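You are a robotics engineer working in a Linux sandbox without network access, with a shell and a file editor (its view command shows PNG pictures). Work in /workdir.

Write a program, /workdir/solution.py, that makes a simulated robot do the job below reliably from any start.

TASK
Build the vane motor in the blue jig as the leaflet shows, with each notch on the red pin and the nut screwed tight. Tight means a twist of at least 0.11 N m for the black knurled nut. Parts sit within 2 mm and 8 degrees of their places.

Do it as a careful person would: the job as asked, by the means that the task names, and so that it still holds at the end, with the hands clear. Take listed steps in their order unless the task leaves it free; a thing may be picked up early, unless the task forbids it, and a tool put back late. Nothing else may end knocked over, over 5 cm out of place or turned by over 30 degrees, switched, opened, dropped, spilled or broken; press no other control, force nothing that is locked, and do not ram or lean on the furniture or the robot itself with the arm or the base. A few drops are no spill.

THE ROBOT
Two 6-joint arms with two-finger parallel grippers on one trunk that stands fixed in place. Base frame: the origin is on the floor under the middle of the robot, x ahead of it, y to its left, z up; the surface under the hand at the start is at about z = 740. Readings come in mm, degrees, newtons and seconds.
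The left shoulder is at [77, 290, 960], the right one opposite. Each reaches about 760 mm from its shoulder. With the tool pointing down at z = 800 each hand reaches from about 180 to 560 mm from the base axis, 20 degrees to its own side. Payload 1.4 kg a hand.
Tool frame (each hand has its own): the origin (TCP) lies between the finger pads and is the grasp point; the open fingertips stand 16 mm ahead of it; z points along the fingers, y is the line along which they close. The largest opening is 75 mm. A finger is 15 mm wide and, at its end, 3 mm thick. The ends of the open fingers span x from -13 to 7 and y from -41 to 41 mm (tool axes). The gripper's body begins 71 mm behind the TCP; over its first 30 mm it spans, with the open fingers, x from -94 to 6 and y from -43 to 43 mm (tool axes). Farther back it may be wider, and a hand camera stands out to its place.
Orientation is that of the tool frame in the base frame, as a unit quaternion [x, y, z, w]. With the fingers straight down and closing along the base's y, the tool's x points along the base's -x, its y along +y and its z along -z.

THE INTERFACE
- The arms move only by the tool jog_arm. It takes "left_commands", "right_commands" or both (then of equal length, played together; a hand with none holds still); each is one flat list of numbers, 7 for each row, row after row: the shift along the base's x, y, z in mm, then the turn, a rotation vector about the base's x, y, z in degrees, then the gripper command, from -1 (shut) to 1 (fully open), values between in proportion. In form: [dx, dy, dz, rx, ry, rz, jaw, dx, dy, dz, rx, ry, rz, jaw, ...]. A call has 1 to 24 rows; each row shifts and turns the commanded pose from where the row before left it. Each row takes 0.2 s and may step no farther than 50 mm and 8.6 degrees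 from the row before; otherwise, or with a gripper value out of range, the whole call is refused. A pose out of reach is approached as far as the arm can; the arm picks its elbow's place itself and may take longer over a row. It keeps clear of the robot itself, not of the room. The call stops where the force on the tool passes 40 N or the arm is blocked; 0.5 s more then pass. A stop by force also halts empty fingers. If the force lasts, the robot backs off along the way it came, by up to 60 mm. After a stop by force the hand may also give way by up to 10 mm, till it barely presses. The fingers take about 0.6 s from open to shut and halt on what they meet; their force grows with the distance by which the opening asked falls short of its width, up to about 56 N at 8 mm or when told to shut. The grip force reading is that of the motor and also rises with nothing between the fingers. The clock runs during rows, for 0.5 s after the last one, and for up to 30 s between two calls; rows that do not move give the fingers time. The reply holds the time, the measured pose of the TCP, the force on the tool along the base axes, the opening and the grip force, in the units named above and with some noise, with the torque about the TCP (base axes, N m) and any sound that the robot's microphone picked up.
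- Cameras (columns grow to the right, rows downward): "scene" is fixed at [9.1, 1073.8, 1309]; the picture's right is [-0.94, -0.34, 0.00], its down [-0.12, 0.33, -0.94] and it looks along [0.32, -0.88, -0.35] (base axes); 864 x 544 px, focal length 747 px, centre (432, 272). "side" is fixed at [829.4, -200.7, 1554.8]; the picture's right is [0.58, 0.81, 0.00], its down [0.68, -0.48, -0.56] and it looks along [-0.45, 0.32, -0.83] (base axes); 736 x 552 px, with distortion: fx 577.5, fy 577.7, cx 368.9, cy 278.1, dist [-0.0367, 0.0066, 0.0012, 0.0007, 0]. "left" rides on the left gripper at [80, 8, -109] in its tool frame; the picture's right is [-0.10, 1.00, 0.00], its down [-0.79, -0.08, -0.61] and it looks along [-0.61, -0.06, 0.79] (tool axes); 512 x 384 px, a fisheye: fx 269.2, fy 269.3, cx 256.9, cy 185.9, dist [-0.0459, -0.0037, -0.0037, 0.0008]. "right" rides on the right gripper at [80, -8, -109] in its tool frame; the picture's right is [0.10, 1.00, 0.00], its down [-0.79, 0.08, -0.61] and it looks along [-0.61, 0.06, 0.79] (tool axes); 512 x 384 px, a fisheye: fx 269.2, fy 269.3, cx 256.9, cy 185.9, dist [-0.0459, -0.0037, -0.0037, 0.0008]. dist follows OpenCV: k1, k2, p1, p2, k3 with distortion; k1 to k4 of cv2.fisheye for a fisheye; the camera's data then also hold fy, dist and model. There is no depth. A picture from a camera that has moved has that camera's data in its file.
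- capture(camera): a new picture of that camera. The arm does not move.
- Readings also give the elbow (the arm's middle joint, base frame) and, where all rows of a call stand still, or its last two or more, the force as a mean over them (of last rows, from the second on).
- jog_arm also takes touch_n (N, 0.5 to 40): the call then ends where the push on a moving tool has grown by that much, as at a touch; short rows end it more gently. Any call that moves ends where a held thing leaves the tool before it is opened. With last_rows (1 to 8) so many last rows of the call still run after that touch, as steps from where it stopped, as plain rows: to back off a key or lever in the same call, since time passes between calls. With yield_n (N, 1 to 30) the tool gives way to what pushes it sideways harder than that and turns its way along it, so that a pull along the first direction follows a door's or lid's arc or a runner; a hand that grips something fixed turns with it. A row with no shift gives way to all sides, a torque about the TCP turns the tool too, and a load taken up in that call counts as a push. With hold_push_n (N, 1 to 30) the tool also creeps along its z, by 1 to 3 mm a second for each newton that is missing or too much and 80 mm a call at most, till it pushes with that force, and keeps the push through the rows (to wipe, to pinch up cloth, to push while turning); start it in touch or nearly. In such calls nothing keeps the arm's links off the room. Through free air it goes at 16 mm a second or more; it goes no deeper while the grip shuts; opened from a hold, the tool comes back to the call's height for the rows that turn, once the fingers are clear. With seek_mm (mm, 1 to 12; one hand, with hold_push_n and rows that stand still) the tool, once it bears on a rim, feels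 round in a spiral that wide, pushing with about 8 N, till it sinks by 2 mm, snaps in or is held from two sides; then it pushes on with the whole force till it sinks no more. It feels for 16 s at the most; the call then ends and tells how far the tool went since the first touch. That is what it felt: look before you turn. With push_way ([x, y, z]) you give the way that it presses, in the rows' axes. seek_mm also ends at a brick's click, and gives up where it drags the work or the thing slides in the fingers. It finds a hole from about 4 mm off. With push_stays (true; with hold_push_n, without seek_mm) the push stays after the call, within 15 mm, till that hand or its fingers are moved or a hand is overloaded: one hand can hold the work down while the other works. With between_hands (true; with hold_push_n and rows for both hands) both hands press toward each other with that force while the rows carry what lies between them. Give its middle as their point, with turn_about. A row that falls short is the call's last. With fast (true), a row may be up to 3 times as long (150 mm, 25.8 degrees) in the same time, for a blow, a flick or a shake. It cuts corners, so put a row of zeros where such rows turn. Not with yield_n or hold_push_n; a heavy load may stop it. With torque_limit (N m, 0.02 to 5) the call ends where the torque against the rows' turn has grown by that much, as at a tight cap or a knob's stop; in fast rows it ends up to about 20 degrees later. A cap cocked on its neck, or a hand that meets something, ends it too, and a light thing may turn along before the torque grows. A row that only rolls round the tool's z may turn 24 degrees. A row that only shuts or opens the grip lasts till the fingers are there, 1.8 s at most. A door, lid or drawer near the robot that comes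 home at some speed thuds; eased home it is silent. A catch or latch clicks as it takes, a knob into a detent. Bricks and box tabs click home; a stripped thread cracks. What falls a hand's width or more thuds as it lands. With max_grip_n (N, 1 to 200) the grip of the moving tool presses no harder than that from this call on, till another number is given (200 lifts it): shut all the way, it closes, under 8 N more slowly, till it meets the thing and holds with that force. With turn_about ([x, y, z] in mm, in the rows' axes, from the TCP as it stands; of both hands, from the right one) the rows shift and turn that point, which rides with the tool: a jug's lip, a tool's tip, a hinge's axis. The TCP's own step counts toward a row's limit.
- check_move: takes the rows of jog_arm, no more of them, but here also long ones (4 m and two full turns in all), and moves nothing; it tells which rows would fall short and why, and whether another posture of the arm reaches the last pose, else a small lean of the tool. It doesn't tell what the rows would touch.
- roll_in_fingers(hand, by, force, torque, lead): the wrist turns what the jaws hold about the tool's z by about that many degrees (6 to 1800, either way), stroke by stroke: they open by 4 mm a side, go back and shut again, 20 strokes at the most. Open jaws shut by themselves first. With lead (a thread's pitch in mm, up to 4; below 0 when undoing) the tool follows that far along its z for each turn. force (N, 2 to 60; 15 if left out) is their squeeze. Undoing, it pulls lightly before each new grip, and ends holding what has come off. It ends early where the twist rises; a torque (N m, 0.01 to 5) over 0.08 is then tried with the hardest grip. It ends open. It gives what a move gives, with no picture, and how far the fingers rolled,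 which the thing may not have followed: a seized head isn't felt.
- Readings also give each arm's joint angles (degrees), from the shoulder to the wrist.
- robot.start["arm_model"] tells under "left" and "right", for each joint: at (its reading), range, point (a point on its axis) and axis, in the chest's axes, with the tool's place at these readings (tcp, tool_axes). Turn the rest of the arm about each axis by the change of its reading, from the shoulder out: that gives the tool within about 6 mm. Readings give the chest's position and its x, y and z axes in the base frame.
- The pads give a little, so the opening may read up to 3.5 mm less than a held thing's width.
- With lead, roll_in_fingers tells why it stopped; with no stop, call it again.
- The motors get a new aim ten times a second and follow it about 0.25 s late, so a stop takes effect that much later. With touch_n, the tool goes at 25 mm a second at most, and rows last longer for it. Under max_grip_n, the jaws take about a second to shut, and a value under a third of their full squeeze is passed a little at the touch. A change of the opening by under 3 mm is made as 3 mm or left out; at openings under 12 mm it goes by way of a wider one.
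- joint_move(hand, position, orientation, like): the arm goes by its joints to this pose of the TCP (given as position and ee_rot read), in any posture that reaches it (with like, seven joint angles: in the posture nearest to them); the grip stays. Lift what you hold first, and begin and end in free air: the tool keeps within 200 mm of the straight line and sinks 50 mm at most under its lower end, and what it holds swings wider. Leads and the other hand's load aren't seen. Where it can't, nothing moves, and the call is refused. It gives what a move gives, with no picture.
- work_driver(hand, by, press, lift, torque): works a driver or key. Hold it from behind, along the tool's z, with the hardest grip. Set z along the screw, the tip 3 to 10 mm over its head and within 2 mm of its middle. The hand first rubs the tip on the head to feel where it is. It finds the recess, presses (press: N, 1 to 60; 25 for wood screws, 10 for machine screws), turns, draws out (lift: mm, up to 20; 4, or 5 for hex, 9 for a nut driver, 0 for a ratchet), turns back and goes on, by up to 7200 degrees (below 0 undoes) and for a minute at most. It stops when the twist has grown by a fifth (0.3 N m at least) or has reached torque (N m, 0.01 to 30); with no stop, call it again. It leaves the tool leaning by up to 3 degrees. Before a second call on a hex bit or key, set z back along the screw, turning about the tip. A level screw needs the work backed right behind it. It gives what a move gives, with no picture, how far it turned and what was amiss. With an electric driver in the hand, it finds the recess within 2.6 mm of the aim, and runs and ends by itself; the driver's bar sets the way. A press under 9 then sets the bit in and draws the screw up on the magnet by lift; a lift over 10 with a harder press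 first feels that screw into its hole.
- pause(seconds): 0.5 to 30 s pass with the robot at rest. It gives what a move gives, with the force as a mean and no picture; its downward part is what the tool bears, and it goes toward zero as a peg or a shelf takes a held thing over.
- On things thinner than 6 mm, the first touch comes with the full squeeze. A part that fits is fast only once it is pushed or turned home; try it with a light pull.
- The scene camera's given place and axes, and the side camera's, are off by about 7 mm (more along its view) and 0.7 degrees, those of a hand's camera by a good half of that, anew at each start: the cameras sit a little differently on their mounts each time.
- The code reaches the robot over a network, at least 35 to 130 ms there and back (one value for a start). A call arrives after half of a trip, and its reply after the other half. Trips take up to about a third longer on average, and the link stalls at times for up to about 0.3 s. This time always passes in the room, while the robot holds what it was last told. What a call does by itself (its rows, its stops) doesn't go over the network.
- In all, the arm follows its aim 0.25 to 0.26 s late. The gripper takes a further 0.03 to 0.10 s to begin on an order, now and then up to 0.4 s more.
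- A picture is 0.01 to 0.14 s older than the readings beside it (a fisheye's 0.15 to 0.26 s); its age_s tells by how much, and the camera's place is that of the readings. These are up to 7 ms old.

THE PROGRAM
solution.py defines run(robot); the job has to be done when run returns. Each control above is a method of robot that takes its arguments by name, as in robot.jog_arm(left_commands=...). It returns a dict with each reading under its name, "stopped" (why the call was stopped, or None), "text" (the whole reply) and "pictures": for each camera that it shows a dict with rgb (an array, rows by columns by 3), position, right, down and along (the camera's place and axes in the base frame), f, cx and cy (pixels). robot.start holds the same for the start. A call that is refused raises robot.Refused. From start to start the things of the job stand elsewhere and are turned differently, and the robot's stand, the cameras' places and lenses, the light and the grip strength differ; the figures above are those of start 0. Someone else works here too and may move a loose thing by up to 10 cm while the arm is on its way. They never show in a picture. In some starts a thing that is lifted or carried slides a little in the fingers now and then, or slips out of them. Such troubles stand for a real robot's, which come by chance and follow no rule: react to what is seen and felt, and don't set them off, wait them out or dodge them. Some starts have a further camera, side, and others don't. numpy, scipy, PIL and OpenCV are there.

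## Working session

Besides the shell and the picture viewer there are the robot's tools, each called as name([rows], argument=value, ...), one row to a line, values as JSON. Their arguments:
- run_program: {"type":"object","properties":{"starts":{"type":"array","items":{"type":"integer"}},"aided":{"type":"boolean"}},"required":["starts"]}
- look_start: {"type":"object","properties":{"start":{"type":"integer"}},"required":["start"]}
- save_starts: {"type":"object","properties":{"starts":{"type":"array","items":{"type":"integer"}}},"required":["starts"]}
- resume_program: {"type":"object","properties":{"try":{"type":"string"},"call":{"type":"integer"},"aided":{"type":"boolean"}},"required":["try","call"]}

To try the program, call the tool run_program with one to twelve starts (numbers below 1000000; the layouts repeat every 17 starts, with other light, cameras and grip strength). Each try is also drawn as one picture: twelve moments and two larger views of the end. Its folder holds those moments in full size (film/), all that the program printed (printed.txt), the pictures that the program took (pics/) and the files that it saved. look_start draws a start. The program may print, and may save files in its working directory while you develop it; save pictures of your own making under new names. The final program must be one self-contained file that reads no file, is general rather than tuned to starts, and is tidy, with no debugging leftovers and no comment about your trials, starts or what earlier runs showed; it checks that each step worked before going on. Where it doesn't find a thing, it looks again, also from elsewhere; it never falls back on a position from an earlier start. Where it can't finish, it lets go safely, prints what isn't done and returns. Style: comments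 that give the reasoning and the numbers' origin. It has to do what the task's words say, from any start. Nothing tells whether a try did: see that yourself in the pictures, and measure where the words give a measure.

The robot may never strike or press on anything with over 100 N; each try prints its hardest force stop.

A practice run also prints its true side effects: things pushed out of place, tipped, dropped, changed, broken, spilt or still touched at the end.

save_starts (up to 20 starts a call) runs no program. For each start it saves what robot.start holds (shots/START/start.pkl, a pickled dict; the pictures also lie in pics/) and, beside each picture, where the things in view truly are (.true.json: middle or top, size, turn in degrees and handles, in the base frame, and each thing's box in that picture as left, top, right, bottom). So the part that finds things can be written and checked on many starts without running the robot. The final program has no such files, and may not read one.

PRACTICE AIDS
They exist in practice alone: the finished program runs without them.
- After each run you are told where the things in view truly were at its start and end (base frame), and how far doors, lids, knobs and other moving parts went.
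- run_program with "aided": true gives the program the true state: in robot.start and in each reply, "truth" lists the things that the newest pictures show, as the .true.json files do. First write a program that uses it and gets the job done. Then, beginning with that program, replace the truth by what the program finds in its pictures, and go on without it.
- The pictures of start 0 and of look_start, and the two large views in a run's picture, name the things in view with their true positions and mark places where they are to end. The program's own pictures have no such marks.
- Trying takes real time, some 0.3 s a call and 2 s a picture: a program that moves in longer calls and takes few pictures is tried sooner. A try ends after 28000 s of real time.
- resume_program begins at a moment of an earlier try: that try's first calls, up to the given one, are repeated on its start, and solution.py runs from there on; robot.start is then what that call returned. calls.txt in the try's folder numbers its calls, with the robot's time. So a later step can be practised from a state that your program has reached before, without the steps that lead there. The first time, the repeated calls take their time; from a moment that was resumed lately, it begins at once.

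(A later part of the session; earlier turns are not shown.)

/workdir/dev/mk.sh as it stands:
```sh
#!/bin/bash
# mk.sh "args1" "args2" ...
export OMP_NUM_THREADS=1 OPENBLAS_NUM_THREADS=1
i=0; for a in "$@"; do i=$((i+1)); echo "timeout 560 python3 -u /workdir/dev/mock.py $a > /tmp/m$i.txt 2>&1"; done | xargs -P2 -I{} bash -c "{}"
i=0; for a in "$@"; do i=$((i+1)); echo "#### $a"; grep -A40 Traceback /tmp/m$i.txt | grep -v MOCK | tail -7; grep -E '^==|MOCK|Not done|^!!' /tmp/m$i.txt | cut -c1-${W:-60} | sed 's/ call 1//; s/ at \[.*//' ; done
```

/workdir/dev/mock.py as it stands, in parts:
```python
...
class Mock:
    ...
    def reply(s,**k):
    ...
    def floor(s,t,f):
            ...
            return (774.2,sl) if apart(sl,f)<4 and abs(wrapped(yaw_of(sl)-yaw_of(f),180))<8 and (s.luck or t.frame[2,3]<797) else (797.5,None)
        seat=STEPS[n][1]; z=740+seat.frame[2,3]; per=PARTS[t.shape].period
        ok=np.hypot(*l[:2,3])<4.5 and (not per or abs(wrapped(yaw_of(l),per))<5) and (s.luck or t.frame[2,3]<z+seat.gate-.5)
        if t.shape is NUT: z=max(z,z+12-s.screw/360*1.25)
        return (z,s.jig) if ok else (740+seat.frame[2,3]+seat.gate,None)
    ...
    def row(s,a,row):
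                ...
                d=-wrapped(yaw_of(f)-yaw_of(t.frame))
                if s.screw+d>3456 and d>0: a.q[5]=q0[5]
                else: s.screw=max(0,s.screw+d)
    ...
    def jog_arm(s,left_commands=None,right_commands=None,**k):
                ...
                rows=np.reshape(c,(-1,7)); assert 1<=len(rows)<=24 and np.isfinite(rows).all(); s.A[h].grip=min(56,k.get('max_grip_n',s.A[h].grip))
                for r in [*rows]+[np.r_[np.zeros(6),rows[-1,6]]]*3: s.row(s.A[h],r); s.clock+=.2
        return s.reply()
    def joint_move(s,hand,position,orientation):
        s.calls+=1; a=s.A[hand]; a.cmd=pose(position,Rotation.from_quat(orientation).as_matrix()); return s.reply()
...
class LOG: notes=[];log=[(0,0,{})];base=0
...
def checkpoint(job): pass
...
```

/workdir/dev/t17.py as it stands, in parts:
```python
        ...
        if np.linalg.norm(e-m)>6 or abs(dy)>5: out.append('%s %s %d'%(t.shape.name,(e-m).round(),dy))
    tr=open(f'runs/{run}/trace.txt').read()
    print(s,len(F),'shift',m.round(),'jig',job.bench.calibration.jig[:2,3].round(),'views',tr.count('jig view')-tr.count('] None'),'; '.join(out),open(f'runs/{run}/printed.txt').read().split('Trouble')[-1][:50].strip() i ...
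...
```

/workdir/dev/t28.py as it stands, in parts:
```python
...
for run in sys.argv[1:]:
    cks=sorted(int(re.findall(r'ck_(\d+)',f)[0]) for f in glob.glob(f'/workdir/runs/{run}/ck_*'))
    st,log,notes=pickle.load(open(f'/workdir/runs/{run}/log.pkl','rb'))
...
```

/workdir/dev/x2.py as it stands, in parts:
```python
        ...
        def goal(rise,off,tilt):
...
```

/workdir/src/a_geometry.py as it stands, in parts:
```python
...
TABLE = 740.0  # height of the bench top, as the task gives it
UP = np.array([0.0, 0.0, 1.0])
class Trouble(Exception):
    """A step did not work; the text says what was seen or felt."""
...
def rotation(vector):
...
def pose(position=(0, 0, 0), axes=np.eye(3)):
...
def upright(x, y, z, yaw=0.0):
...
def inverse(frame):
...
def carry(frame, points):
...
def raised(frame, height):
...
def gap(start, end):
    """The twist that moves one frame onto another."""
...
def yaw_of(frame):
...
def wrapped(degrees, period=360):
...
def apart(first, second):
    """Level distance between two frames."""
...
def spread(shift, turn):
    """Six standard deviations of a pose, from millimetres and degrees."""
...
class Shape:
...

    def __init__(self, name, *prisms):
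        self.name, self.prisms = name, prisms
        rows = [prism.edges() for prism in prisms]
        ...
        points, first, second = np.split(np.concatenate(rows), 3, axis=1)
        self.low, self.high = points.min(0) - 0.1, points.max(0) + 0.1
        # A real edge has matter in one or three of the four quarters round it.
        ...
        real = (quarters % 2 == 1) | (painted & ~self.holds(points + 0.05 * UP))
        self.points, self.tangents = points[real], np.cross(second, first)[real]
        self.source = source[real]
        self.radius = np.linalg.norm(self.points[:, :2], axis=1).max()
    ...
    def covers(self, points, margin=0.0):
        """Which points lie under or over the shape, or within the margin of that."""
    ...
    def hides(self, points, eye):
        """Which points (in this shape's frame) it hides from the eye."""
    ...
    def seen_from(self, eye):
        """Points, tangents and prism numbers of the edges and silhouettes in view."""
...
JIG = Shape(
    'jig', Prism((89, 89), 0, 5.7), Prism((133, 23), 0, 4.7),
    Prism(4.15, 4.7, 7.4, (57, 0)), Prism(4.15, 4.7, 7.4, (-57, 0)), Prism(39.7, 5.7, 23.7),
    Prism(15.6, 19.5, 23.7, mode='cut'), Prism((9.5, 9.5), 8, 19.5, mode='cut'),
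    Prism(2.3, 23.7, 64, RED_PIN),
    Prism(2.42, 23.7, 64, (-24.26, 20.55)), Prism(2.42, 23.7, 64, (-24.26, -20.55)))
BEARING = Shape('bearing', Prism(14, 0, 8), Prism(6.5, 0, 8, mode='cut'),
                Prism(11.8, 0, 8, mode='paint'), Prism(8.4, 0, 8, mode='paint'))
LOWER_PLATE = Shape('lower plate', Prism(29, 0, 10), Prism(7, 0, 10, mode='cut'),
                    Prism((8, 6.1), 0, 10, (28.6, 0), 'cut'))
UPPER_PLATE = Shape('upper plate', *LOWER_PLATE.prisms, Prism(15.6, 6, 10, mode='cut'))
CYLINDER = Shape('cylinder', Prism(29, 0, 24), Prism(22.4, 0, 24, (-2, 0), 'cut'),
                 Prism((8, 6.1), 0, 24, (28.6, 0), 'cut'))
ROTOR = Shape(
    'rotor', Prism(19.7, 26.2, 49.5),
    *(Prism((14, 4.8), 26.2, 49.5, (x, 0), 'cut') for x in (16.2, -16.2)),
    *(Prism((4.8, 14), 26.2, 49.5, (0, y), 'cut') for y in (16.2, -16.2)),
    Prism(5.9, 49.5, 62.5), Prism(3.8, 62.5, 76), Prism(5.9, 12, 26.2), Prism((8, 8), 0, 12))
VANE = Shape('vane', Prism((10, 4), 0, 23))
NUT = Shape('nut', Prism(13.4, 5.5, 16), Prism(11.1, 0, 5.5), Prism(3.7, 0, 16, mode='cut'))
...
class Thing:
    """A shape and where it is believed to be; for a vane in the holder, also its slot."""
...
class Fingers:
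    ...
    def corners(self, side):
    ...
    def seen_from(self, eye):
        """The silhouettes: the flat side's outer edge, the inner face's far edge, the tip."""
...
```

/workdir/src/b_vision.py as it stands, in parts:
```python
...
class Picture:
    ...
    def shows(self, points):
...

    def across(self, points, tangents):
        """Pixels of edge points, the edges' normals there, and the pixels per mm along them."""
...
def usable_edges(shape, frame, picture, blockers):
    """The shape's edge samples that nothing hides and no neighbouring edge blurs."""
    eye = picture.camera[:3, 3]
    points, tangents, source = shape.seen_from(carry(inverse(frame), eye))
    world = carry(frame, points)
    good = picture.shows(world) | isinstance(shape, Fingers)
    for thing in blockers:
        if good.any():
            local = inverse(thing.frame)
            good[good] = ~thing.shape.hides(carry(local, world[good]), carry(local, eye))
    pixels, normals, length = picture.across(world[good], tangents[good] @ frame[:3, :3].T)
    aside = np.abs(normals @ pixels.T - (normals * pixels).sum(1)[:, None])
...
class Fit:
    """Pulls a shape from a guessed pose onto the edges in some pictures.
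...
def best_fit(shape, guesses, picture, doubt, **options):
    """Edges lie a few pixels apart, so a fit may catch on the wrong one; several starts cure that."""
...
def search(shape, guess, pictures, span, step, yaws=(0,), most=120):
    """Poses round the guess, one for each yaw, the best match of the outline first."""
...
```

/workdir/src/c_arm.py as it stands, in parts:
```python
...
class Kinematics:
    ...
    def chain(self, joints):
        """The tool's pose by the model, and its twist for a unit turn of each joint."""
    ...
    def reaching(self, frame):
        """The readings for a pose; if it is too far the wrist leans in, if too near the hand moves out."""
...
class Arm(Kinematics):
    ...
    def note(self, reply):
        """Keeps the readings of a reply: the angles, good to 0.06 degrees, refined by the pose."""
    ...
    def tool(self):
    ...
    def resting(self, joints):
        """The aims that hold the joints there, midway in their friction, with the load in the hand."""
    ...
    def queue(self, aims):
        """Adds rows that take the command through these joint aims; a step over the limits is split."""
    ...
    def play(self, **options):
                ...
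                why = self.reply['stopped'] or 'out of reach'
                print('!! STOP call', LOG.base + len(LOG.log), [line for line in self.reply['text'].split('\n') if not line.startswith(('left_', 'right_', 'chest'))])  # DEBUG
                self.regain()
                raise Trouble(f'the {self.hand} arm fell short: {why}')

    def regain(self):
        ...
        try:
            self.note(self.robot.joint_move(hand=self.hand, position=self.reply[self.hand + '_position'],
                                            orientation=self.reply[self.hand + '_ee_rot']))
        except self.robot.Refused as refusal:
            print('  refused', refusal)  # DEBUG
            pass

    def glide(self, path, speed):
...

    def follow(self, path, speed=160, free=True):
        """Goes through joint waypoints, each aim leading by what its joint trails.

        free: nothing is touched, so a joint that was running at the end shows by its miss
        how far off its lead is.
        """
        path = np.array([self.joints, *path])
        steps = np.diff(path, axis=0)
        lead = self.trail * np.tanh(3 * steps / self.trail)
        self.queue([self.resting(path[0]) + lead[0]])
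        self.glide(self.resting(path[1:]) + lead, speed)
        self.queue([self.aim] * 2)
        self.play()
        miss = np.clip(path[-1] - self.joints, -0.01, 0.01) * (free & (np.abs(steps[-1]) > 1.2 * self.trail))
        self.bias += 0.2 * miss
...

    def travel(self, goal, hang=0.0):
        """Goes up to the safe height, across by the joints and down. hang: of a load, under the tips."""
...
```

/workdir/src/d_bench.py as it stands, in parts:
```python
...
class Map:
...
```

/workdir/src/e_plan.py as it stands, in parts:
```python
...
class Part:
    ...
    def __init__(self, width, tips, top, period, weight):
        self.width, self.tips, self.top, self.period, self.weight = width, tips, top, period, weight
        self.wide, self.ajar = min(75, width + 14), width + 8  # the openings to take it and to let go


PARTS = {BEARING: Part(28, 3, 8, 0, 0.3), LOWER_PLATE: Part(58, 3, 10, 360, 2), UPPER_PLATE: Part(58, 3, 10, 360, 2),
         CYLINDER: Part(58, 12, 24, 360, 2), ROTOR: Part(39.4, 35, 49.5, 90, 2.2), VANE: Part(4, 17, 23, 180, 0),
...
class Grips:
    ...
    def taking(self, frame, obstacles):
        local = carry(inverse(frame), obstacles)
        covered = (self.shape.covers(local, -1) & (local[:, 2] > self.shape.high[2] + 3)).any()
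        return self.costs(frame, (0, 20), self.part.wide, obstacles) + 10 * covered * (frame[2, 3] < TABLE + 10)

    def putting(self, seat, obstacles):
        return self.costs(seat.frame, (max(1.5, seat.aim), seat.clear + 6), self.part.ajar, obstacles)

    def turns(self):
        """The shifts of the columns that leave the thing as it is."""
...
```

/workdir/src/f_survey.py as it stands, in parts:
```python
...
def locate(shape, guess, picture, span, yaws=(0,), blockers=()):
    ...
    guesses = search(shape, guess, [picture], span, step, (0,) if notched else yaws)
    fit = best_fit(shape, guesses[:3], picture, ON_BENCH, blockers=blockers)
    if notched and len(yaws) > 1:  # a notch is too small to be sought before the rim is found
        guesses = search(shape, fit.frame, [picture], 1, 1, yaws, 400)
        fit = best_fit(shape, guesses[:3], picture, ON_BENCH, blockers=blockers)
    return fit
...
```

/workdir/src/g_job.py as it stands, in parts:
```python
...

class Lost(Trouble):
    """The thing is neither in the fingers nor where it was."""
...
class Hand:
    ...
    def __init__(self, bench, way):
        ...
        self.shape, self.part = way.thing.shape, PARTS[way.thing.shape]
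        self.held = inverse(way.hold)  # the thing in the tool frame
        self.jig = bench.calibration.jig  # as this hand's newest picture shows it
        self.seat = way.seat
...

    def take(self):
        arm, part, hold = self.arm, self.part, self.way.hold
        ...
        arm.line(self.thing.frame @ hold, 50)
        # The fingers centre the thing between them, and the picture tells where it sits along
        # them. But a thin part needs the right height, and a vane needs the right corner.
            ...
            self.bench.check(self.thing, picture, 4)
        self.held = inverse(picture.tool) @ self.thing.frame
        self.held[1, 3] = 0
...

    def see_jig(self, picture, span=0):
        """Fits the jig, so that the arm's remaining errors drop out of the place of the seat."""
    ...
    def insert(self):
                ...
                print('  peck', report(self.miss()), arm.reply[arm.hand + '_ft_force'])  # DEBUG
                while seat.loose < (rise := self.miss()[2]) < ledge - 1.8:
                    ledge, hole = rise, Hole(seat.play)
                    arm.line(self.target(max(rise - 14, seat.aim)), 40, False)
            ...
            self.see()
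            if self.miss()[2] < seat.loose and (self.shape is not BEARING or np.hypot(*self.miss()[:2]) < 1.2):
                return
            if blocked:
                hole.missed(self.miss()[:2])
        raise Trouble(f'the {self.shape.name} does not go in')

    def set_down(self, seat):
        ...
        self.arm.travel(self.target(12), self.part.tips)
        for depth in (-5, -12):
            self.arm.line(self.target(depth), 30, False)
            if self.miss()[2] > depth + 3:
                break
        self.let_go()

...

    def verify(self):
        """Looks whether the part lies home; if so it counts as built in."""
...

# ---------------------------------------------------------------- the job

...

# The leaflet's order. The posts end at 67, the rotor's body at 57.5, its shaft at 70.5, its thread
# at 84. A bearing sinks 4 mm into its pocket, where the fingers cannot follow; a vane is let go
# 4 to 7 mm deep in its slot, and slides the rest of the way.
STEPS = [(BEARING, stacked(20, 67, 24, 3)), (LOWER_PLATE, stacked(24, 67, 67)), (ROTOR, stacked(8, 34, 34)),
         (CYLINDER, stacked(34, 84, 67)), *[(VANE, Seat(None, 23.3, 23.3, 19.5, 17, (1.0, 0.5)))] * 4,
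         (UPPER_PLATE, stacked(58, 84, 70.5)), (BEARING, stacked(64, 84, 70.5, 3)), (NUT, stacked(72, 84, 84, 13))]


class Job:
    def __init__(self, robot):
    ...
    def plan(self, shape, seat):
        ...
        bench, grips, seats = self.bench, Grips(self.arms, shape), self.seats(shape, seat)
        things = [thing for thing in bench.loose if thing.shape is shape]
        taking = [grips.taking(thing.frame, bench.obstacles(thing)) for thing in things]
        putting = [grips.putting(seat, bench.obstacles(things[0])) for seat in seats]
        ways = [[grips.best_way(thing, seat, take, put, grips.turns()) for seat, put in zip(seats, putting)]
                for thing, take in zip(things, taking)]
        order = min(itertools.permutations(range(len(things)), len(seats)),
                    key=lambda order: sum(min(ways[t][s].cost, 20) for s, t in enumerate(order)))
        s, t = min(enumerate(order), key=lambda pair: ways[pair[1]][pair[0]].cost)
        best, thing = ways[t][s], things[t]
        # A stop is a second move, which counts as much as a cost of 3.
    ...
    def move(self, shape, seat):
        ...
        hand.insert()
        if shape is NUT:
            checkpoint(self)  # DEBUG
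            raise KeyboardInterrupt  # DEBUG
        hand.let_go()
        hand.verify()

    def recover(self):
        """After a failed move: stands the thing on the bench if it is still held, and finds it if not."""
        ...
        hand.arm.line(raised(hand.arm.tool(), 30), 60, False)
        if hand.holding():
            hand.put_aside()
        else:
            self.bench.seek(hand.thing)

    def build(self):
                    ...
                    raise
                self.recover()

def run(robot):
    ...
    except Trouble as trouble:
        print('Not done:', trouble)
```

View /workdir/pics/f.png

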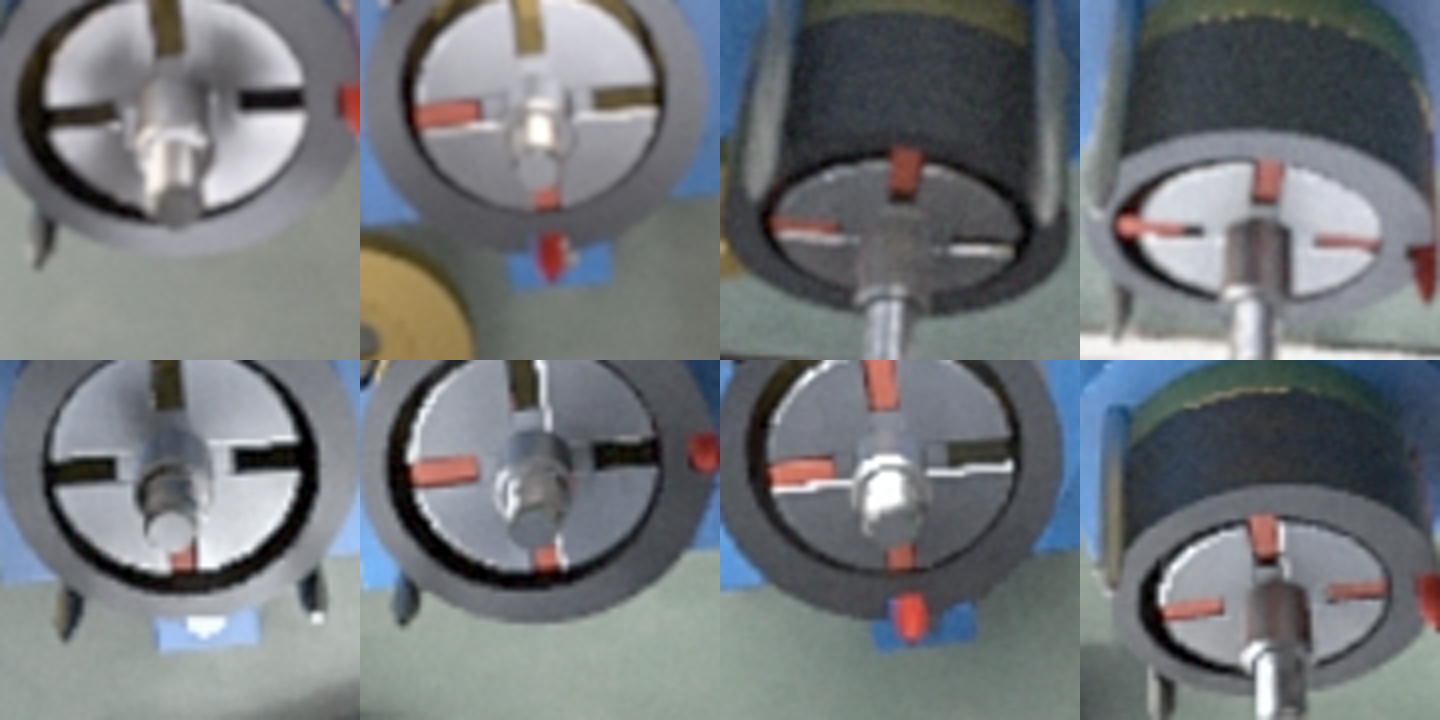

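```bash
cd /workdir && cp -r src src_bak6 && python3 - <<'E'
import re
def sub(f,a,b,n=1):
    s=open(f).read(); assert s.count(a)>=1,(f,a); assert n!=1 or s.count(a)==1,(f,a,s.count(a)); open(f,'w').write(s.replace(a,b))
A,B,C,D,E_,F,G=['src/'+x for x in('a_geometry.py','b_vision.py','c_arm.py','d_bench.py','e_plan.py','f_survey.py','g_job.py')]
# holder without its foot edge
sub(A,'''    def __init__(self, name, *prisms):
        self.name, self.prisms = name, prisms''','''    def __init__(self, name, *prisms):
        self.name, self.prisms = name, prisms''')
sub(A,'''        self.points, self.tangents = points[real], np.cross(second, first)[real]
''','''        real &= (points[:, 2] > 0) | (name != 'holder')  # its white foot is lost in its own shadow
        self.points, self.tangents = points[real], np.cross(second, first)[real]
''')
sub(A,"self.low, self.high = points.min(0) - 0.1, points.max(0) + 0.1","self.low, self.high = points.min(0) - 0.1, points.max(0) + 0.1")
sub(F,'''    fit = best_fit(shape, guesses[:3], picture, ON_BENCH, blockers=blockers)
    if notched''','''    fit = best_fit(shape, guesses[:3], picture, ON_BENCH, blockers=blockers)
    if shape.name == 'holder':  # its long edges hold a fit even where the ends have caught wrongly
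        fit = best_fit(shape, [fit.frame @ pose((x, 0, 0)) for x in (0, -3.5, 3.5)], picture, ON_BENCH, blockers=blockers)
    if notched''')
sub(B,'''    def across(self, points, tangents):''','''    def red(self, points):
        """Which points show the vanes' red: 1.7 to 2.4 times their green, where bronze has 1.2."""
        colours = self.colours(points)
        return (colours[:, 0] > 1.45 * colours[:, 1]) & self.shows(points)

    def in_view(self, points, blockers):
        """Which points none of the blockers hides."""
        free = np.ones(len(points), bool)
        for thing in blockers:
            if free.any():
                local = inverse(thing.frame)
                free[free] = ~thing.shape.hides(carry(local, points[free]), carry(local, self.camera[:3, 3]))
        return free

    def across(self, points, tangents):''')
sub(B,'''    for thing in blockers:
        if good.any():
            local = inverse(thing.frame)
            good[good] = ~thing.shape.hides(carry(local, world[good]), carry(local, eye))
''','''    good[good] = picture.in_view(world[good], blockers)
''')
sub(B,'''    eye = picture.camera[:3, 3]
    points, tangents, source = shape.seen_from(carry(inverse(frame), eye))''','''    points, tangents, source = shape.seen_from(carry(inverse(frame), picture.camera[:3, 3]))''')
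# arm
sub(C,'''                print('!! STOP call', LOG.base + len(LOG.log), [line for line in self.reply['text'].split('\\n') if not line.startswith(('left_', 'right_', 'chest'))])  # DEBUG
                self.regain()
''','''                if 'torque_limit' in options:  # the caller expects the stop, and regains after letting go
                    self.aim = self.joints.copy()
                    return
                print('!! STOP call', LOG.base + len(LOG.log), [line for line in self.reply['text'].split('\\n') if not line.startswith(('left_', 'right_', 'chest'))])  # DEBUG
                self.regain()
''')
sub(C,'''            self.note(self.robot.joint_move(hand=self.hand, position=self.reply[self.hand + '_position'],
                                            orientation=self.reply[self.hand + '_ee_rot']))
        except self.robot.Refused as refusal:
            print('  refused', refusal)  # DEBUG
            pass
''','''            self.note(self.robot.joint_move(
                hand=self.hand, position=self.reply[self.hand + '_position'],
                orientation=self.reply[self.hand + '_ee_rot'], like=self.reply[self.hand + '_joint angles']))
        except self.robot.Refused as refusal:
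            print('Going on from the measured pose:', refusal)
''')
sub(C,'''    def follow(self, path, speed=160, free=True):
        """Goes through joint waypoints, each aim leading by what its joint trails.

        free: nothing is touched, so a joint that was running at the end shows by its miss
        how far off its lead is.
        """
        path = np.array([self.joints, *path])
        steps = np.diff(path, axis=0)
        lead = self.trail * np.tanh(3 * steps / self.trail)
        self.queue([self.resting(path[0]) + lead[0]])
        self.glide(self.resting(path[1:]) + lead, speed)
        self.queue([self.aim] * 2)
        self.play()
''','''    def follow(self, path, speed=160, free=True, **options):
        """Goes through joint waypoints, each aim leading by what its joint trails.

        free: nothing is touched, so a joint that was running at the end shows by its miss
        how far off its lead is.
        """
        path = np.array([self.joints, *path])
        steps = np.diff(path, axis=0)
        lead = self.trail * np.tanh(3 * steps / self.trail)
        self.queue([self.resting(path[0]) + lead[0]])
        self.glide(self.resting(path[1:]) + lead, speed)
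        self.queue([self.aim] * 2)
        self.play(**options)
''')
sub(C,'''    def travel(self, goal, hang=0.0):''','''    def touch_down(self, goal):
        """Goes down to a pose and beyond, and tells whether something stopped the tool.

        A free move ends at most 4 mm high. The last aim, 14 mm beyond, presses with 6 N.
        """
        for depth in (8, 14):
            self.line(raised(goal, -depth), 30, False)
            if self.tool()[2, 3] > goal[2, 3] - depth + 4.5:
                return True
        return False

    def travel(self, goal, hang=0.0):''')
# plan
sub(E_,'''        self.wide, self.ajar = min(75, width + 14), width + 8  # the openings to take it and to let go
''','''        self.wide, self.ajar = min(75, width + 14), width + 8  # the openings to take it and to let go
        self.small = 20 < width < 30  # too small for its size in a picture to tell its distance
''')
sub(E_,"BEARING: Part(28, 3, 8, 0, 0.3)","BEARING: Part(28, 3.5, 8, 0, 0.3)")
sub(E_,'''        covered = (self.shape.covers(local, -1) & (local[:, 2] > self.shape.high[2] + 3)).any()
        return self.costs(frame, (0, 20), self.part.wide, obstacles) + 10 * covered * (frame[2, 3] < TABLE + 10)
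''','''        covered = (self.shape.covers(local, -1) & (local[:, 2] > self.shape.high[2] + 3)).any()
        low = frame[2, 3] < TABLE + 10
        lowest = -self.part.tips * (low and self.part.small)  # the fingers feel for the bench beside it
        return self.costs(frame, (lowest, 20), self.part.wide, obstacles) + 10 * covered * low
''')
sub(E_,'''    def turns(self):''','''    def longest_turn(self, frame, rises, opening, obstacles):
        """The grip from which the hand can turn farthest clockwise round the thing, and how far."""
        easy = self.costs(frame, rises, opening, obstacles) < 2.5
        easy &= np.array([lean >= 0 for _, lean, _ in self.kinds])[:, None]
        runs = np.array([[np.argmin(np.roll(row[::-1], k + 1)) for k in range(len(row))] for row in easy])
        return np.unravel_index(runs.argmax(), runs.shape), (runs.max() - 1) * self.step

    def turns(self):''')
# job
s=open(G).read()
a=s.index("    def take(self):"); b=s.index("        # The fingers centre the thing")
s=s[:a]+'''    def feel_bench(self):
        """Finds a small thing's distance: it lies where the line of sight meets the bench that the tips touch."""
        arm = self.arm
        if arm.touch_down(raised(self.thing.frame @ self.way.hold, -self.part.tips)):
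            picture = arm.look()
            level = min(carry(picture.tool, picture.fingers.corners(side))[:, 2].min() for side in (1, -1))
            sight = self.thing.frame[:3, 3] - picture.camera[:3, 3]
            guess = pose(sight * (level - self.thing.frame[2, 3]) / sight[2]) @ self.thing.frame
            fit = best_fit(self.shape, search(self.shape, guess, [picture], 4, 0.8) + [guess], picture,
                           spread([3, 3, 0.1], 0.3), blockers=self.bench.things(self.thing))
            print('   felt', fit.count, round(fit.support, 2), report(gap(self.thing.frame, fit.frame)), 'level', round(level, 1), arm.reply[arm.hand + '_ft_force'])  # DEBUG
            if fit.support > 0.5:
                self.bench.update(self.thing, fit.frame)

    def take(self):
        arm, part, hold = self.arm, self.part, self.way.hold
        arm.set_jaw(part.wide)
        arm.travel(raised(self.thing.frame @ hold, part.top - part.tips + 6))
        if not self.bench.check(self.thing, arm.look(), 5):
            raise Lost(f'the {self.shape.name} is not where it was')
        if part.small and self.thing.frame[2, 3] < TABLE + 10:
            self.feel_bench()
            arm.drop_in(self.thing.frame @ hold)
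        else:
            arm.line(self.thing.frame @ hold, 50)
'''+s[b:]
a=s.index("        self.held = inverse(picture.tool) @ self.thing.frame"); b=s.index("    def see_jig(self")
s=s[:a]+'''        self.gripped = inverse(picture.tool) @ self.thing.frame
        self.gripped[1, 3] = 0
        self.see_held(picture, True)
        self.thing.slot, arm.load = None, part.weight

    def see_held(self, picture, anew=False):
        """Measures how the thing sits in the fingers. It can slide along the pads and swing between them.

        Each fit starts from the pose at the grip, so that small errors do not add up. The
        smaller the thing, the less the picture is believed along its line of sight.
        """
        if not self.holding():
            raise Lost(f'the {self.shape.name} is not in the fingers')
        doubt, axes = spread([1.2, 0.5, self.part.width / 100], [1, 1.5, 1.5]), picture.tool[:3, :3] @ SIGHT
        fit = Fit(self.shape, picture.tool @ self.gripped, [picture], doubt, axes)
        if anew or fit.support < 0.75:
            shifts = [pose(SIGHT[:, 0] * x) for x in (-3, -1.5, 1.5, 3)]
            shifts += [pose((x, 0, z)) for x in (-4, 0, 4) for z in (0, 2.5)] * (not anew)
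            guesses = [picture.tool @ shift @ self.gripped for shift in shifts] + [picture.tool @ self.held]
            other = best_fit(self.shape, guesses, picture, doubt, axes=axes)
            if other.support > fit.support + 0.07:
                fit, anew = other, True
        held = inverse(picture.tool) @ fit.frame
        print('   held', fit.count, round(fit.support, 2), report(gap(self.gripped, held)), 'total', report(gap(inverse(self.way.hold), held)), 'anew' * anew)  # DEBUG
        LOG.notes.append(('held', len(LOG.log), self.shape.name, inverse(picture.camera) @ fit.frame, inverse(picture.camera) @ picture.tool @ self.gripped))  # DEBUG
        self.held = held if self.shape is not VANE and fit.support > 0.5 else self.gripped
        if anew:
            self.gripped = self.held

'''+s[b:]
s=s.replace('''        self.held = inverse(way.hold)  # the thing in the tool frame
''','''        self.held = self.gripped = inverse(way.hold)  # the thing in the tool frame: now, and at the grip
''')
s=s.replace('''class Lost(Trouble):''','''SIGHT = rotation([0, -np.arctan2(80, 125), 0])  # tool axes, turned so that z runs from the camera to the fingertips


class Lost(Trouble):''')
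s=s.replace('''                while seat.loose < (rise := self.miss()[2]) < ledge - 1.8:
                    ledge, hole = rise, Hole(seat.play)''','''                while max(0.5, seat.aim + 2.5) < (rise := self.miss()[2]) < ledge - 1.8:
                    ledge, hole = rise, Hole(seat.play)''')
s=s.replace('''            if self.miss()[2] < seat.loose and (self.shape is not BEARING or np.hypot(*self.miss()[:2]) < 1.2):
                return
            if blocked:
                hole.missed(self.miss()[:2])
''','''            # The fingers may be what stops it: a thing that stays a little high, but right
            # over its seat, is let go in the end, and the look afterward decides.
            miss = self.miss()
            if miss[2] < seat.loose + 1.5 * (attempt > 5 and np.hypot(*miss[:2]) < 0.8):
                return
            if blocked:
                hole.missed(miss[:2])
''')
s=s.replace('''        for depth in (-5, -12):
            self.arm.line(self.target(depth), 30, False)
            if self.miss()[2] > depth + 3:
                break
''','''        self.arm.touch_down(self.target(0))
''')
a=s.index("    def verify(self):"); b=s.index("# ---------------------------------------------------------------- the job")
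s=s[:a]+'''    def lies_home(self, picture):
        """Whether a picture shows the part in its seat. If it shows it higher up, that place is kept."""
        home, blockers = self.jig @ self.place, [Thing(JIG, self.jig), *self.bench.stack(self.jig)]
        if self.shape is VANE:  # its edges are lost in the slot's, but its red top is plain
            top = carry(home, [[x, y, 23.6] for x in range(-4, 5, 2) for y in (-1, 0, 1)])
            red = picture.red(top) & picture.in_view(top, blockers)
            print('  placed', red.sum(), round(red.mean(), 2), report(np.zeros(6)), [(t['centre'], t['yaw'], t['tilt']) for t in LOG.log[-1][2].get('truth', []) if 'vane' in t['name'] and t['centre'][2] > 770])  # DEBUG
            LOG.notes.append(('placed', len(LOG.log), 'vane'))  # DEBUG
            return red.sum() >= 4
        fit = best_fit(self.shape, [raised(home, rise) for rise in (0, 2, 4, 7)], picture,
                       spread([0.7, 0.7, 1.5], [2, 2, 4]), blockers=blockers)
        print('  placed', fit.count, round(fit.support, 2), report(gap(home, fit.frame)), [(t['centre'], t['yaw'], t['tilt']) for t in LOG.log[-1][2].get('truth', []) if t['name'].split()[-1] in self.shape.name and t['centre'][2] > 760])  # DEBUG
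        LOG.notes.append(('placed', len(LOG.log), self.shape.name, inverse(picture.camera) @ fit.frame))  # DEBUG
        if fit.support < 0.5:
            return False
        self.bench.update(self.thing, fit.frame)
        if self.shape is ROTOR:  # its square has some play in the socket
            self.place = self.place @ upright(0, 0, 0, yaw_of(inverse(home) @ fit.frame))
        return gap(home, fit.frame)[2] < 2

    def verify(self):
        """Looks whether the part lies home, if need be from more sides; if so it counts as built in."""
        for view in [None, *self.bench.views_of(self.arm, self.jig @ self.place, 3)]:
            if view is not None:
                self.arm.travel(view)
            picture = self.arm.look()
            self.see_jig(picture, 0 if view is None else 8)
            if self.lies_home(picture):
                self.bench.loose.remove(self.thing)
                self.bench.built.append(Thing(self.shape, upright(*self.place[:3, 3], yaw_of(self.place))))
                return
        raise Trouble(f'the {self.shape.name} does not lie home')


class Spanner(Hand):
    """Screws the nut down in strokes, as far round as an arm can go without letting go."""

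    TRAVEL, PITCH = 8, 1.25  # from where the nut catches down to the bearing, and of the thread
    OPENING = 50
    # The robot's stop goes by the torque beyond its own friction, so 0.16 N m pass the 0.11 asked.
    # At this squeeze the pads slip near 0.27 N m, which keeps a late stop from harming the thread.
    TORQUE, SQUEEZE = 0.16, 40

    def __init__(self, bench):
        grips, frame = Grips(bench.arms, NUT), raised(bench.stack(bench.calibration.jig)[-1].frame, -self.TRAVEL)
        self.nut = bench.built.pop()
        grip, sweep = grips.longest_turn(frame, (0, self.TRAVEL), self.OPENING, bench.obstacles())
        super().__init__(bench, Way(0, Thing(NUT, frame), grips, grip, Seat(frame)))
        self.sweep, self.rise = min(sweep - YAW_STEP, 200), self.TRAVEL
        print('== spanner call', LOG.base + len(LOG.log), self.arm.hand, grips.kinds[grip[0]][1:], 'cost 0 sweep', self.sweep)  # DEBUG
        if self.sweep < 40:
            raise Trouble('no arm can turn the nut')

    def arc(self, end, rise):
        """Joint waypoints round the shaft, to this many degrees clockwise from the start of a stroke."""
        start = wrapped(-yaw_of(inverse(self.jig @ self.place) @ self.arm.tool() @ self.held) - 100) + 100
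        return [self.arm.reaching(self.jig @ self.place @ upright(0, 0, rise, -angle) @ self.way.hold)
                for angle in np.linspace(start, end, int(abs(end - start) / 10) + 2)[1:]]

    def measure(self):
        """Finds how high the nut still stands, and brings the open fingers round it."""
        picture = self.arm.look()
        self.see_jig(picture, 6)
        seat = self.jig @ self.place
        fit = best_fit(NUT, [raised(seat, self.rise + change) for change in (0, -2, 2)], picture, spread([0.4, 0.4, 3], 0.3))
        if fit.support > 0.45:
            self.rise = np.clip(gap(seat, fit.frame)[2], 0, self.TRAVEL)
        print('  nut', fit.count, round(fit.support, 2), round(gap(seat, fit.frame)[2], 1), 'hand', report(self.miss()), [(t['centre'][2], t['yaw']) for t in LOG.log[-1][2].get('truth', []) if 'nut' in t['name']])  # DEBUG
        for _ in range(3):
            if np.abs(self.miss()[:3] - UP * self.rise).max() > 2.5:
                self.arm.drop_in(self.target(self.rise))

    def stroke(self, degrees, speed):
        """Grips, turns, lets go and turns back; tells whether the nut resisted."""
        arm = self.arm
        arm.grip(0)
        arm.play(max_grip_n=self.SQUEEZE)
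        held = self.holding()
        if held:
            self.rise = max(0, self.rise - degrees / 360 * self.PITCH)
            arm.follow(self.arc(degrees, self.rise - 1), speed, False, torque_limit=self.TORQUE)
        stopped = arm.reply['stopped']
        print('   stroke', degrees, report(self.miss()), arm.reply[arm.hand + '_ft_force'], arm.reply[arm.hand + '_ft_torque'][2], arm.opening, arm.reply[arm.hand + '_finger_force'], stopped and stopped[:90])  # DEBUG
        arm.grip(self.OPENING)
        arm.play()
        if stopped:
            arm.regain()
        if not held:
            raise Trouble('the fingers shut without the nut')
        arm.follow(self.arc(0, self.rise))
        return bool(stopped) and 'torque' in stopped

    def tighten(self):
        """The nut is tight when it is seen down on the bearing and stops a slow stroke as well as a fast one."""
        self.bench.call(self.arm)
        self.arm.set_jaw(self.OPENING)
        self.arm.travel(self.target(self.rise + 10))
        self.see_jig(self.arm.look(), 8)
        self.arm.line(self.target(self.rise), 50)
        resisted = 0
        for _ in range(int(self.TRAVEL / self.PITCH * 360 / self.sweep) + 14):
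            self.measure()
            if resisted > 1 and self.rise < 2:
                self.bench.built.append(Thing(NUT, self.place))
                return
            if resisted > 3:
                raise Trouble(f'the nut jams {self.rise:.0f} mm over the bearing')
            resisted = resisted + 1 if self.stroke(*((30, 20) if resisted else (self.sweep, 160))) else 0
        raise Trouble('the nut does not get tight')


'''+s[b:]
a=s.index("# The leaflet's order."); b=s.index("class Job:")
s=s[:a]+'''# The leaflet's order. The posts end at 67, the rotor's body at 57.5, its shaft at 70.5, its thread
# at 84. The fingers cannot follow the upper bearing into its pocket, nor a vane into its slot:
# those are let go once they are guided, and slide the rest of the way.
STEPS = [(BEARING, stacked(21, 67, 24, 1.6)), (LOWER_PLATE, stacked(24, 67, 67)), (ROTOR, stacked(8, 34, 34)),
         (CYLINDER, stacked(34, 84, 67)), *[(VANE, Seat(None, 23.3, 23.3, 19.5, 17, (1.0, 0.5)))] * 4,
         (UPPER_PLATE, stacked(58, 84, 70.5)), (BEARING, stacked(63, 84, 70.5, 5)), (NUT, stacked(79, 84, 84, 2.5))]


'''+s[b:]
s=s.replace('''        if shape is NUT:
            checkpoint(self)  # DEBUG
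            raise KeyboardInterrupt  # DEBUG
''','')
s=s.replace('''        things = [thing for thing in bench.loose if thing.shape is shape]
''','''        things = [thing for thing in bench.loose if thing.shape is shape]
        things = [thing for thing in things if apart(thing.frame, bench.calibration.jig) < 45] or things
''')
s=s.replace('''        order = min(itertools.permutations(range(len(things)), len(seats)),
                    key=lambda order: sum(min(ways[t][s].cost, 20) for s, t in enumerate(order)))
        s, t = min(enumerate(order), key=lambda pair: ways[pair[1]][pair[0]].cost)
''','''        # The vanes are paired with the slots so that none is left with a slot that it cannot reach.
        count = min(len(things), len(seats))
        pairings = [list(zip(some, others)) for some in itertools.combinations(range(len(things)), count)
                    for others in itertools.permutations(range(len(seats)), count)]
        pairs = min(pairings, key=lambda pairs: sum(min(ways[t][s].cost, 20) for t, s in pairs))
        t, s = min(pairs, key=lambda pair: ways[pair[0]][pair[1]].cost)
''')
s=s.replace('''        if hand.holding():
            hand.put_aside()
        else:
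            self.bench.seek(hand.thing)
''','''        if hand.holding():
            hand.put_aside()
        elif isinstance(trouble, Lost) or 'left the tool' in str(trouble):
            self.bench.seek(hand.thing)
''').replace("def recover(self):","def recover(self, trouble):").replace("self.recover()","self.recover(trouble)")
s=s.replace('''                self.recover(trouble)

''','''                self.recover(trouble)
        checkpoint(self)  # DEBUG
        self.hand = Spanner(self.bench)
        self.hand.tighten()

    def withdraw(self):
        """Stands down whatever is still held, and takes both hands away from the work."""
        if self.hand is not None and self.hand.holding() and not isinstance(self.hand, Spanner):
            self.hand.put_aside()
        for arm in self.arms:
            if arm.jaw == -1:
                arm.grip(75)
                arm.play()
            self.bench.park(arm)

''')
s=s.replace('''        print('Not done:', trouble)
''','''        print('Not done:', trouble)
    job.withdraw()
''')
open(G,'w').write(s)
# mock: torque stop, like
sub('dev/mock.py',"def joint_move(s,hand,position,orientation):","def joint_move(s,hand,position,orientation,like=None):")
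sub('dev/mock.py',"if s.screw+d>3456 and d>0: a.q[5]=q0[5]","if s.screw+d>2304 and d>0: a.q[5]=q0[5]; s.tight=True")
sub('dev/mock.py',"z=max(z,z+12-s.screw/360*1.25)","z=z-min(8,s.screw/360*1.25)")
sub('dev/mock.py',"s.row(s.A[h],r); s.clock+=.2\n","""
                    s.tight=False; s.row(s.A[h],r); s.clock+=.2
                    if s.tight and 'torque_limit' in k:
                        a=s.A[h]; a.f=a.q.copy(); a.cmd=a.chain(a.q)[0]; r=s.reply(); r['stopped']='the torque grew'; return r
""")
sub('dev/mock.py',"seat=STEPS[n][1]; z=740+seat.frame[2,3]","seat=STEPS[n][1]; z=740+seat.frame[2,3]")
E
W=150 dev/mk.sh "0" "3"; tail -25 /tmp/m1.txt | cut -c1-150
```

```text
#### 0
== bearing left (0, 1.0) cost 0.1
== lower plate left (0, 1.0) cost 0.1
== rotor left (0, 1.0) cost 0.1
== cylinder left (0, 1.0) cost 0.1
== vane left (0, 3) cost 2.5
== vane left (8, 6) cost 2.6
== vane right (30, -5) cost 4.8
== vane right (30, -5) cost 4.8
== upper plate left (8, 1.6666666666666665) cost 1.1
== bearing right (30, 3.5) cost 3.1
== nut right (30, 3.5) cost 3.2
== spanner left (8, 1.6666666666666665) cost 0 sweep 200
MOCK calls 328 clock 571 cpu 78 screw 2304 [('bearing', [0.0, 0.0, 63.0]), ('lower plate', [0.0, 0.0, 24.0]), ('bearing', [0.0, 0.0, 21.0]), ('upper p
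#### 3
== bearing right (0, 1.0) cost 0.5
== lower plate left (0, 1.0) cost 0.5
== rotor right (0, 1.0) cost 0.3
== cylinder right (8, 1.6666666666666665) cost 0.9
== vane right (8, 6) cost 2.0
== vane right (8, 3) cost 2.0
== vane right (30, -5) cost 4.1
== vane right (24, -5) cost 4.3
== upper plate left (0, 1.0) cost 0.4
== bearing left (24, 3.0) cost 2.3
== nut left (0, 1.0) cost 0.1
== spanner left (8, 1.6666666666666665) cost 0 sweep 200
MOCK calls 335 clock 570 cpu 75 screw 2303 [('bearing', [0.0, 0.0, 21.0]), ('lower plate', [0.0, 0.0, 24.0]), ('bearing', [0.0, 0.0, 63.0]), ('upper p
   stroke 200 [  0.3  -0.3   3.6   0.1   0.1 160. ] [0, 0, 0] 0 25.5 40 None
   jig 406 0.89 [ 0.1 -0.  -0.1  0.1 -0.1 -0. ] tilt 0.36
  nut 90 0.94 3.9 hand [ 0.2 -0.   3.9  0.1  0.1  0. ] []
   stroke 200 [  0.1  -0.2   3.1   0.1   0.1 160. ] [0, 0, 0] 0 25.5 40 None
   jig 412 0.91 [-0.2 -0.2  0.4 -0.   0.2  0.1] tilt 0.28
  nut 89 0.95 2.9 hand [ 0.2 -0.   2.8 -0.1 -0.  -0.1] []
   stroke 200 [  0.4  -0.2   2.1   0.1   0.1 160.1] [0, 0, 0] 0 25.5 40 None
   jig 408 0.91 [ 0.   0.1 -0.4 -0.1 -0.  -0. ] tilt 0.21
  nut 88 0.95 2.4 hand [-0.2  0.   2.5  0.1 -0.1  0. ] []
   stroke 200 [  0.3  -0.3   1.8   0.1   0.1 160. ] [0, 0, 0] 0 25.5 40 None
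   jig 414 0.88 [-0.  -0.1  0.3  0.   0.1  0. ] tilt 0.22
  nut 90 0.94 1.5 hand [ 0.1  0.1  1.3 -0.1  0.  -0. ] []
   stroke 200 [  0.2  -0.1   0.5   0.1   0.1 160. ] [0, 0, 0] 0 25.5 40 None
   jig 410 0.88 [ 0.   0.1 -0.1  0.  -0.1 -0. ] tilt 0.24
  nut 89 0.93 0.9 hand [-0.  -0.   0.8  0.1  0.   0. ] []
   stroke 200 [  0.3  -0.2   0.    0.1   0.1 160. ] [0, 0, 0] 0 25.5 40 None
   jig 410 0.87 [ 0.1  0.  -0.3  0.  -0.1 -0.1] tilt 0.28
  nut 88 0.9 0.4 hand [ 0.  -0.   0.3  0.1  0.   0.1] []
   stroke 200 [   0.2   -0.2   -0.1    0.1    0.1 -105.5] [0, 0, 0] 0 25.5 40 the torque grew
   jig 411 0.9 [ 0.1  0.1 -0.2  0.  -0.1  0. ] tilt 0.36
  nut 89 0.93 0.3 hand [ 0.  -0.1  0.2  0.1  0.1  0. ] []
   stroke 30 [-0.  -0.   0.2 -0.1 -0.  -7.1] [0, 0, 0] 0 25.5 40 the torque grew
   jig 414 0.91 [-0.1 -0.   0.2 -0.   0.1  0.1] tilt 0.32
  nut 89 0.93 0.1 hand [ 0.6  0.1 -1.3  0.1 -0.1  0. ] []
MOCK calls 328 clock 571 cpu 78 screw 2304 [('bearing', [0.0, 0.0, 63.0]), ('lower plate', [0.0, 0.0, 24.0]), ('bearing', [0.0, 0.0, 21.0]), ('upper p
```

```bash
cd /workdir && python3 build.py && cat > dev/sum.py <<'E'
"""sum.py RUN...: one line per move; -s: one line per run"""
import sys,re,glob
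short='-s' in sys.argv
for run in [r for a in sys.argv[1:] if a!='-s' for r in sorted(glob.glob('/workdir/runs/'+a+'*'))]:
    T=open(run+'/trace.txt').read(); n=int(run.split('start')[-1]); print('####',run.split('/')[-1],'L',n%17,end=' ' if short else '\n')
    for b in T.split('\n== ')[1:]:
        h=b.split('\n')[0]; m=re.match(r'(.*) call (\d+) (\w)\w+ \((-?\d+), (-?[\d.]{1,3})\d*\) cost (\S+)',h)
        pl=re.findall(r'placed (\d+) (\S+) \[([^\]]*)\]',b); bad=[l[:130] for l in b.split('\n') if l.startswith(('!!','Not done'))]
        if short: print(''.join(w[0] for w in m[1].split())+str(b.count('  peck') or b.count('  stroke'))+'a'*b.count('askew')+'+'*(len(pl)-1),*['\n   @%s %s\n  '%(m[2],x) for x in bad],end=' ')
        else: print(m[1],m[2],m[3],m[4],m[5],'c',m[6],'at',b.count('   at '),'peck',b.count('  peck'),'ask',b.count('askew'),*(['pl',len(pl),pl[-1][1],re.sub(' +',' ',pl[-1][2])] if pl else []),*bad)
    print()
E
```

```text
(no output)
```

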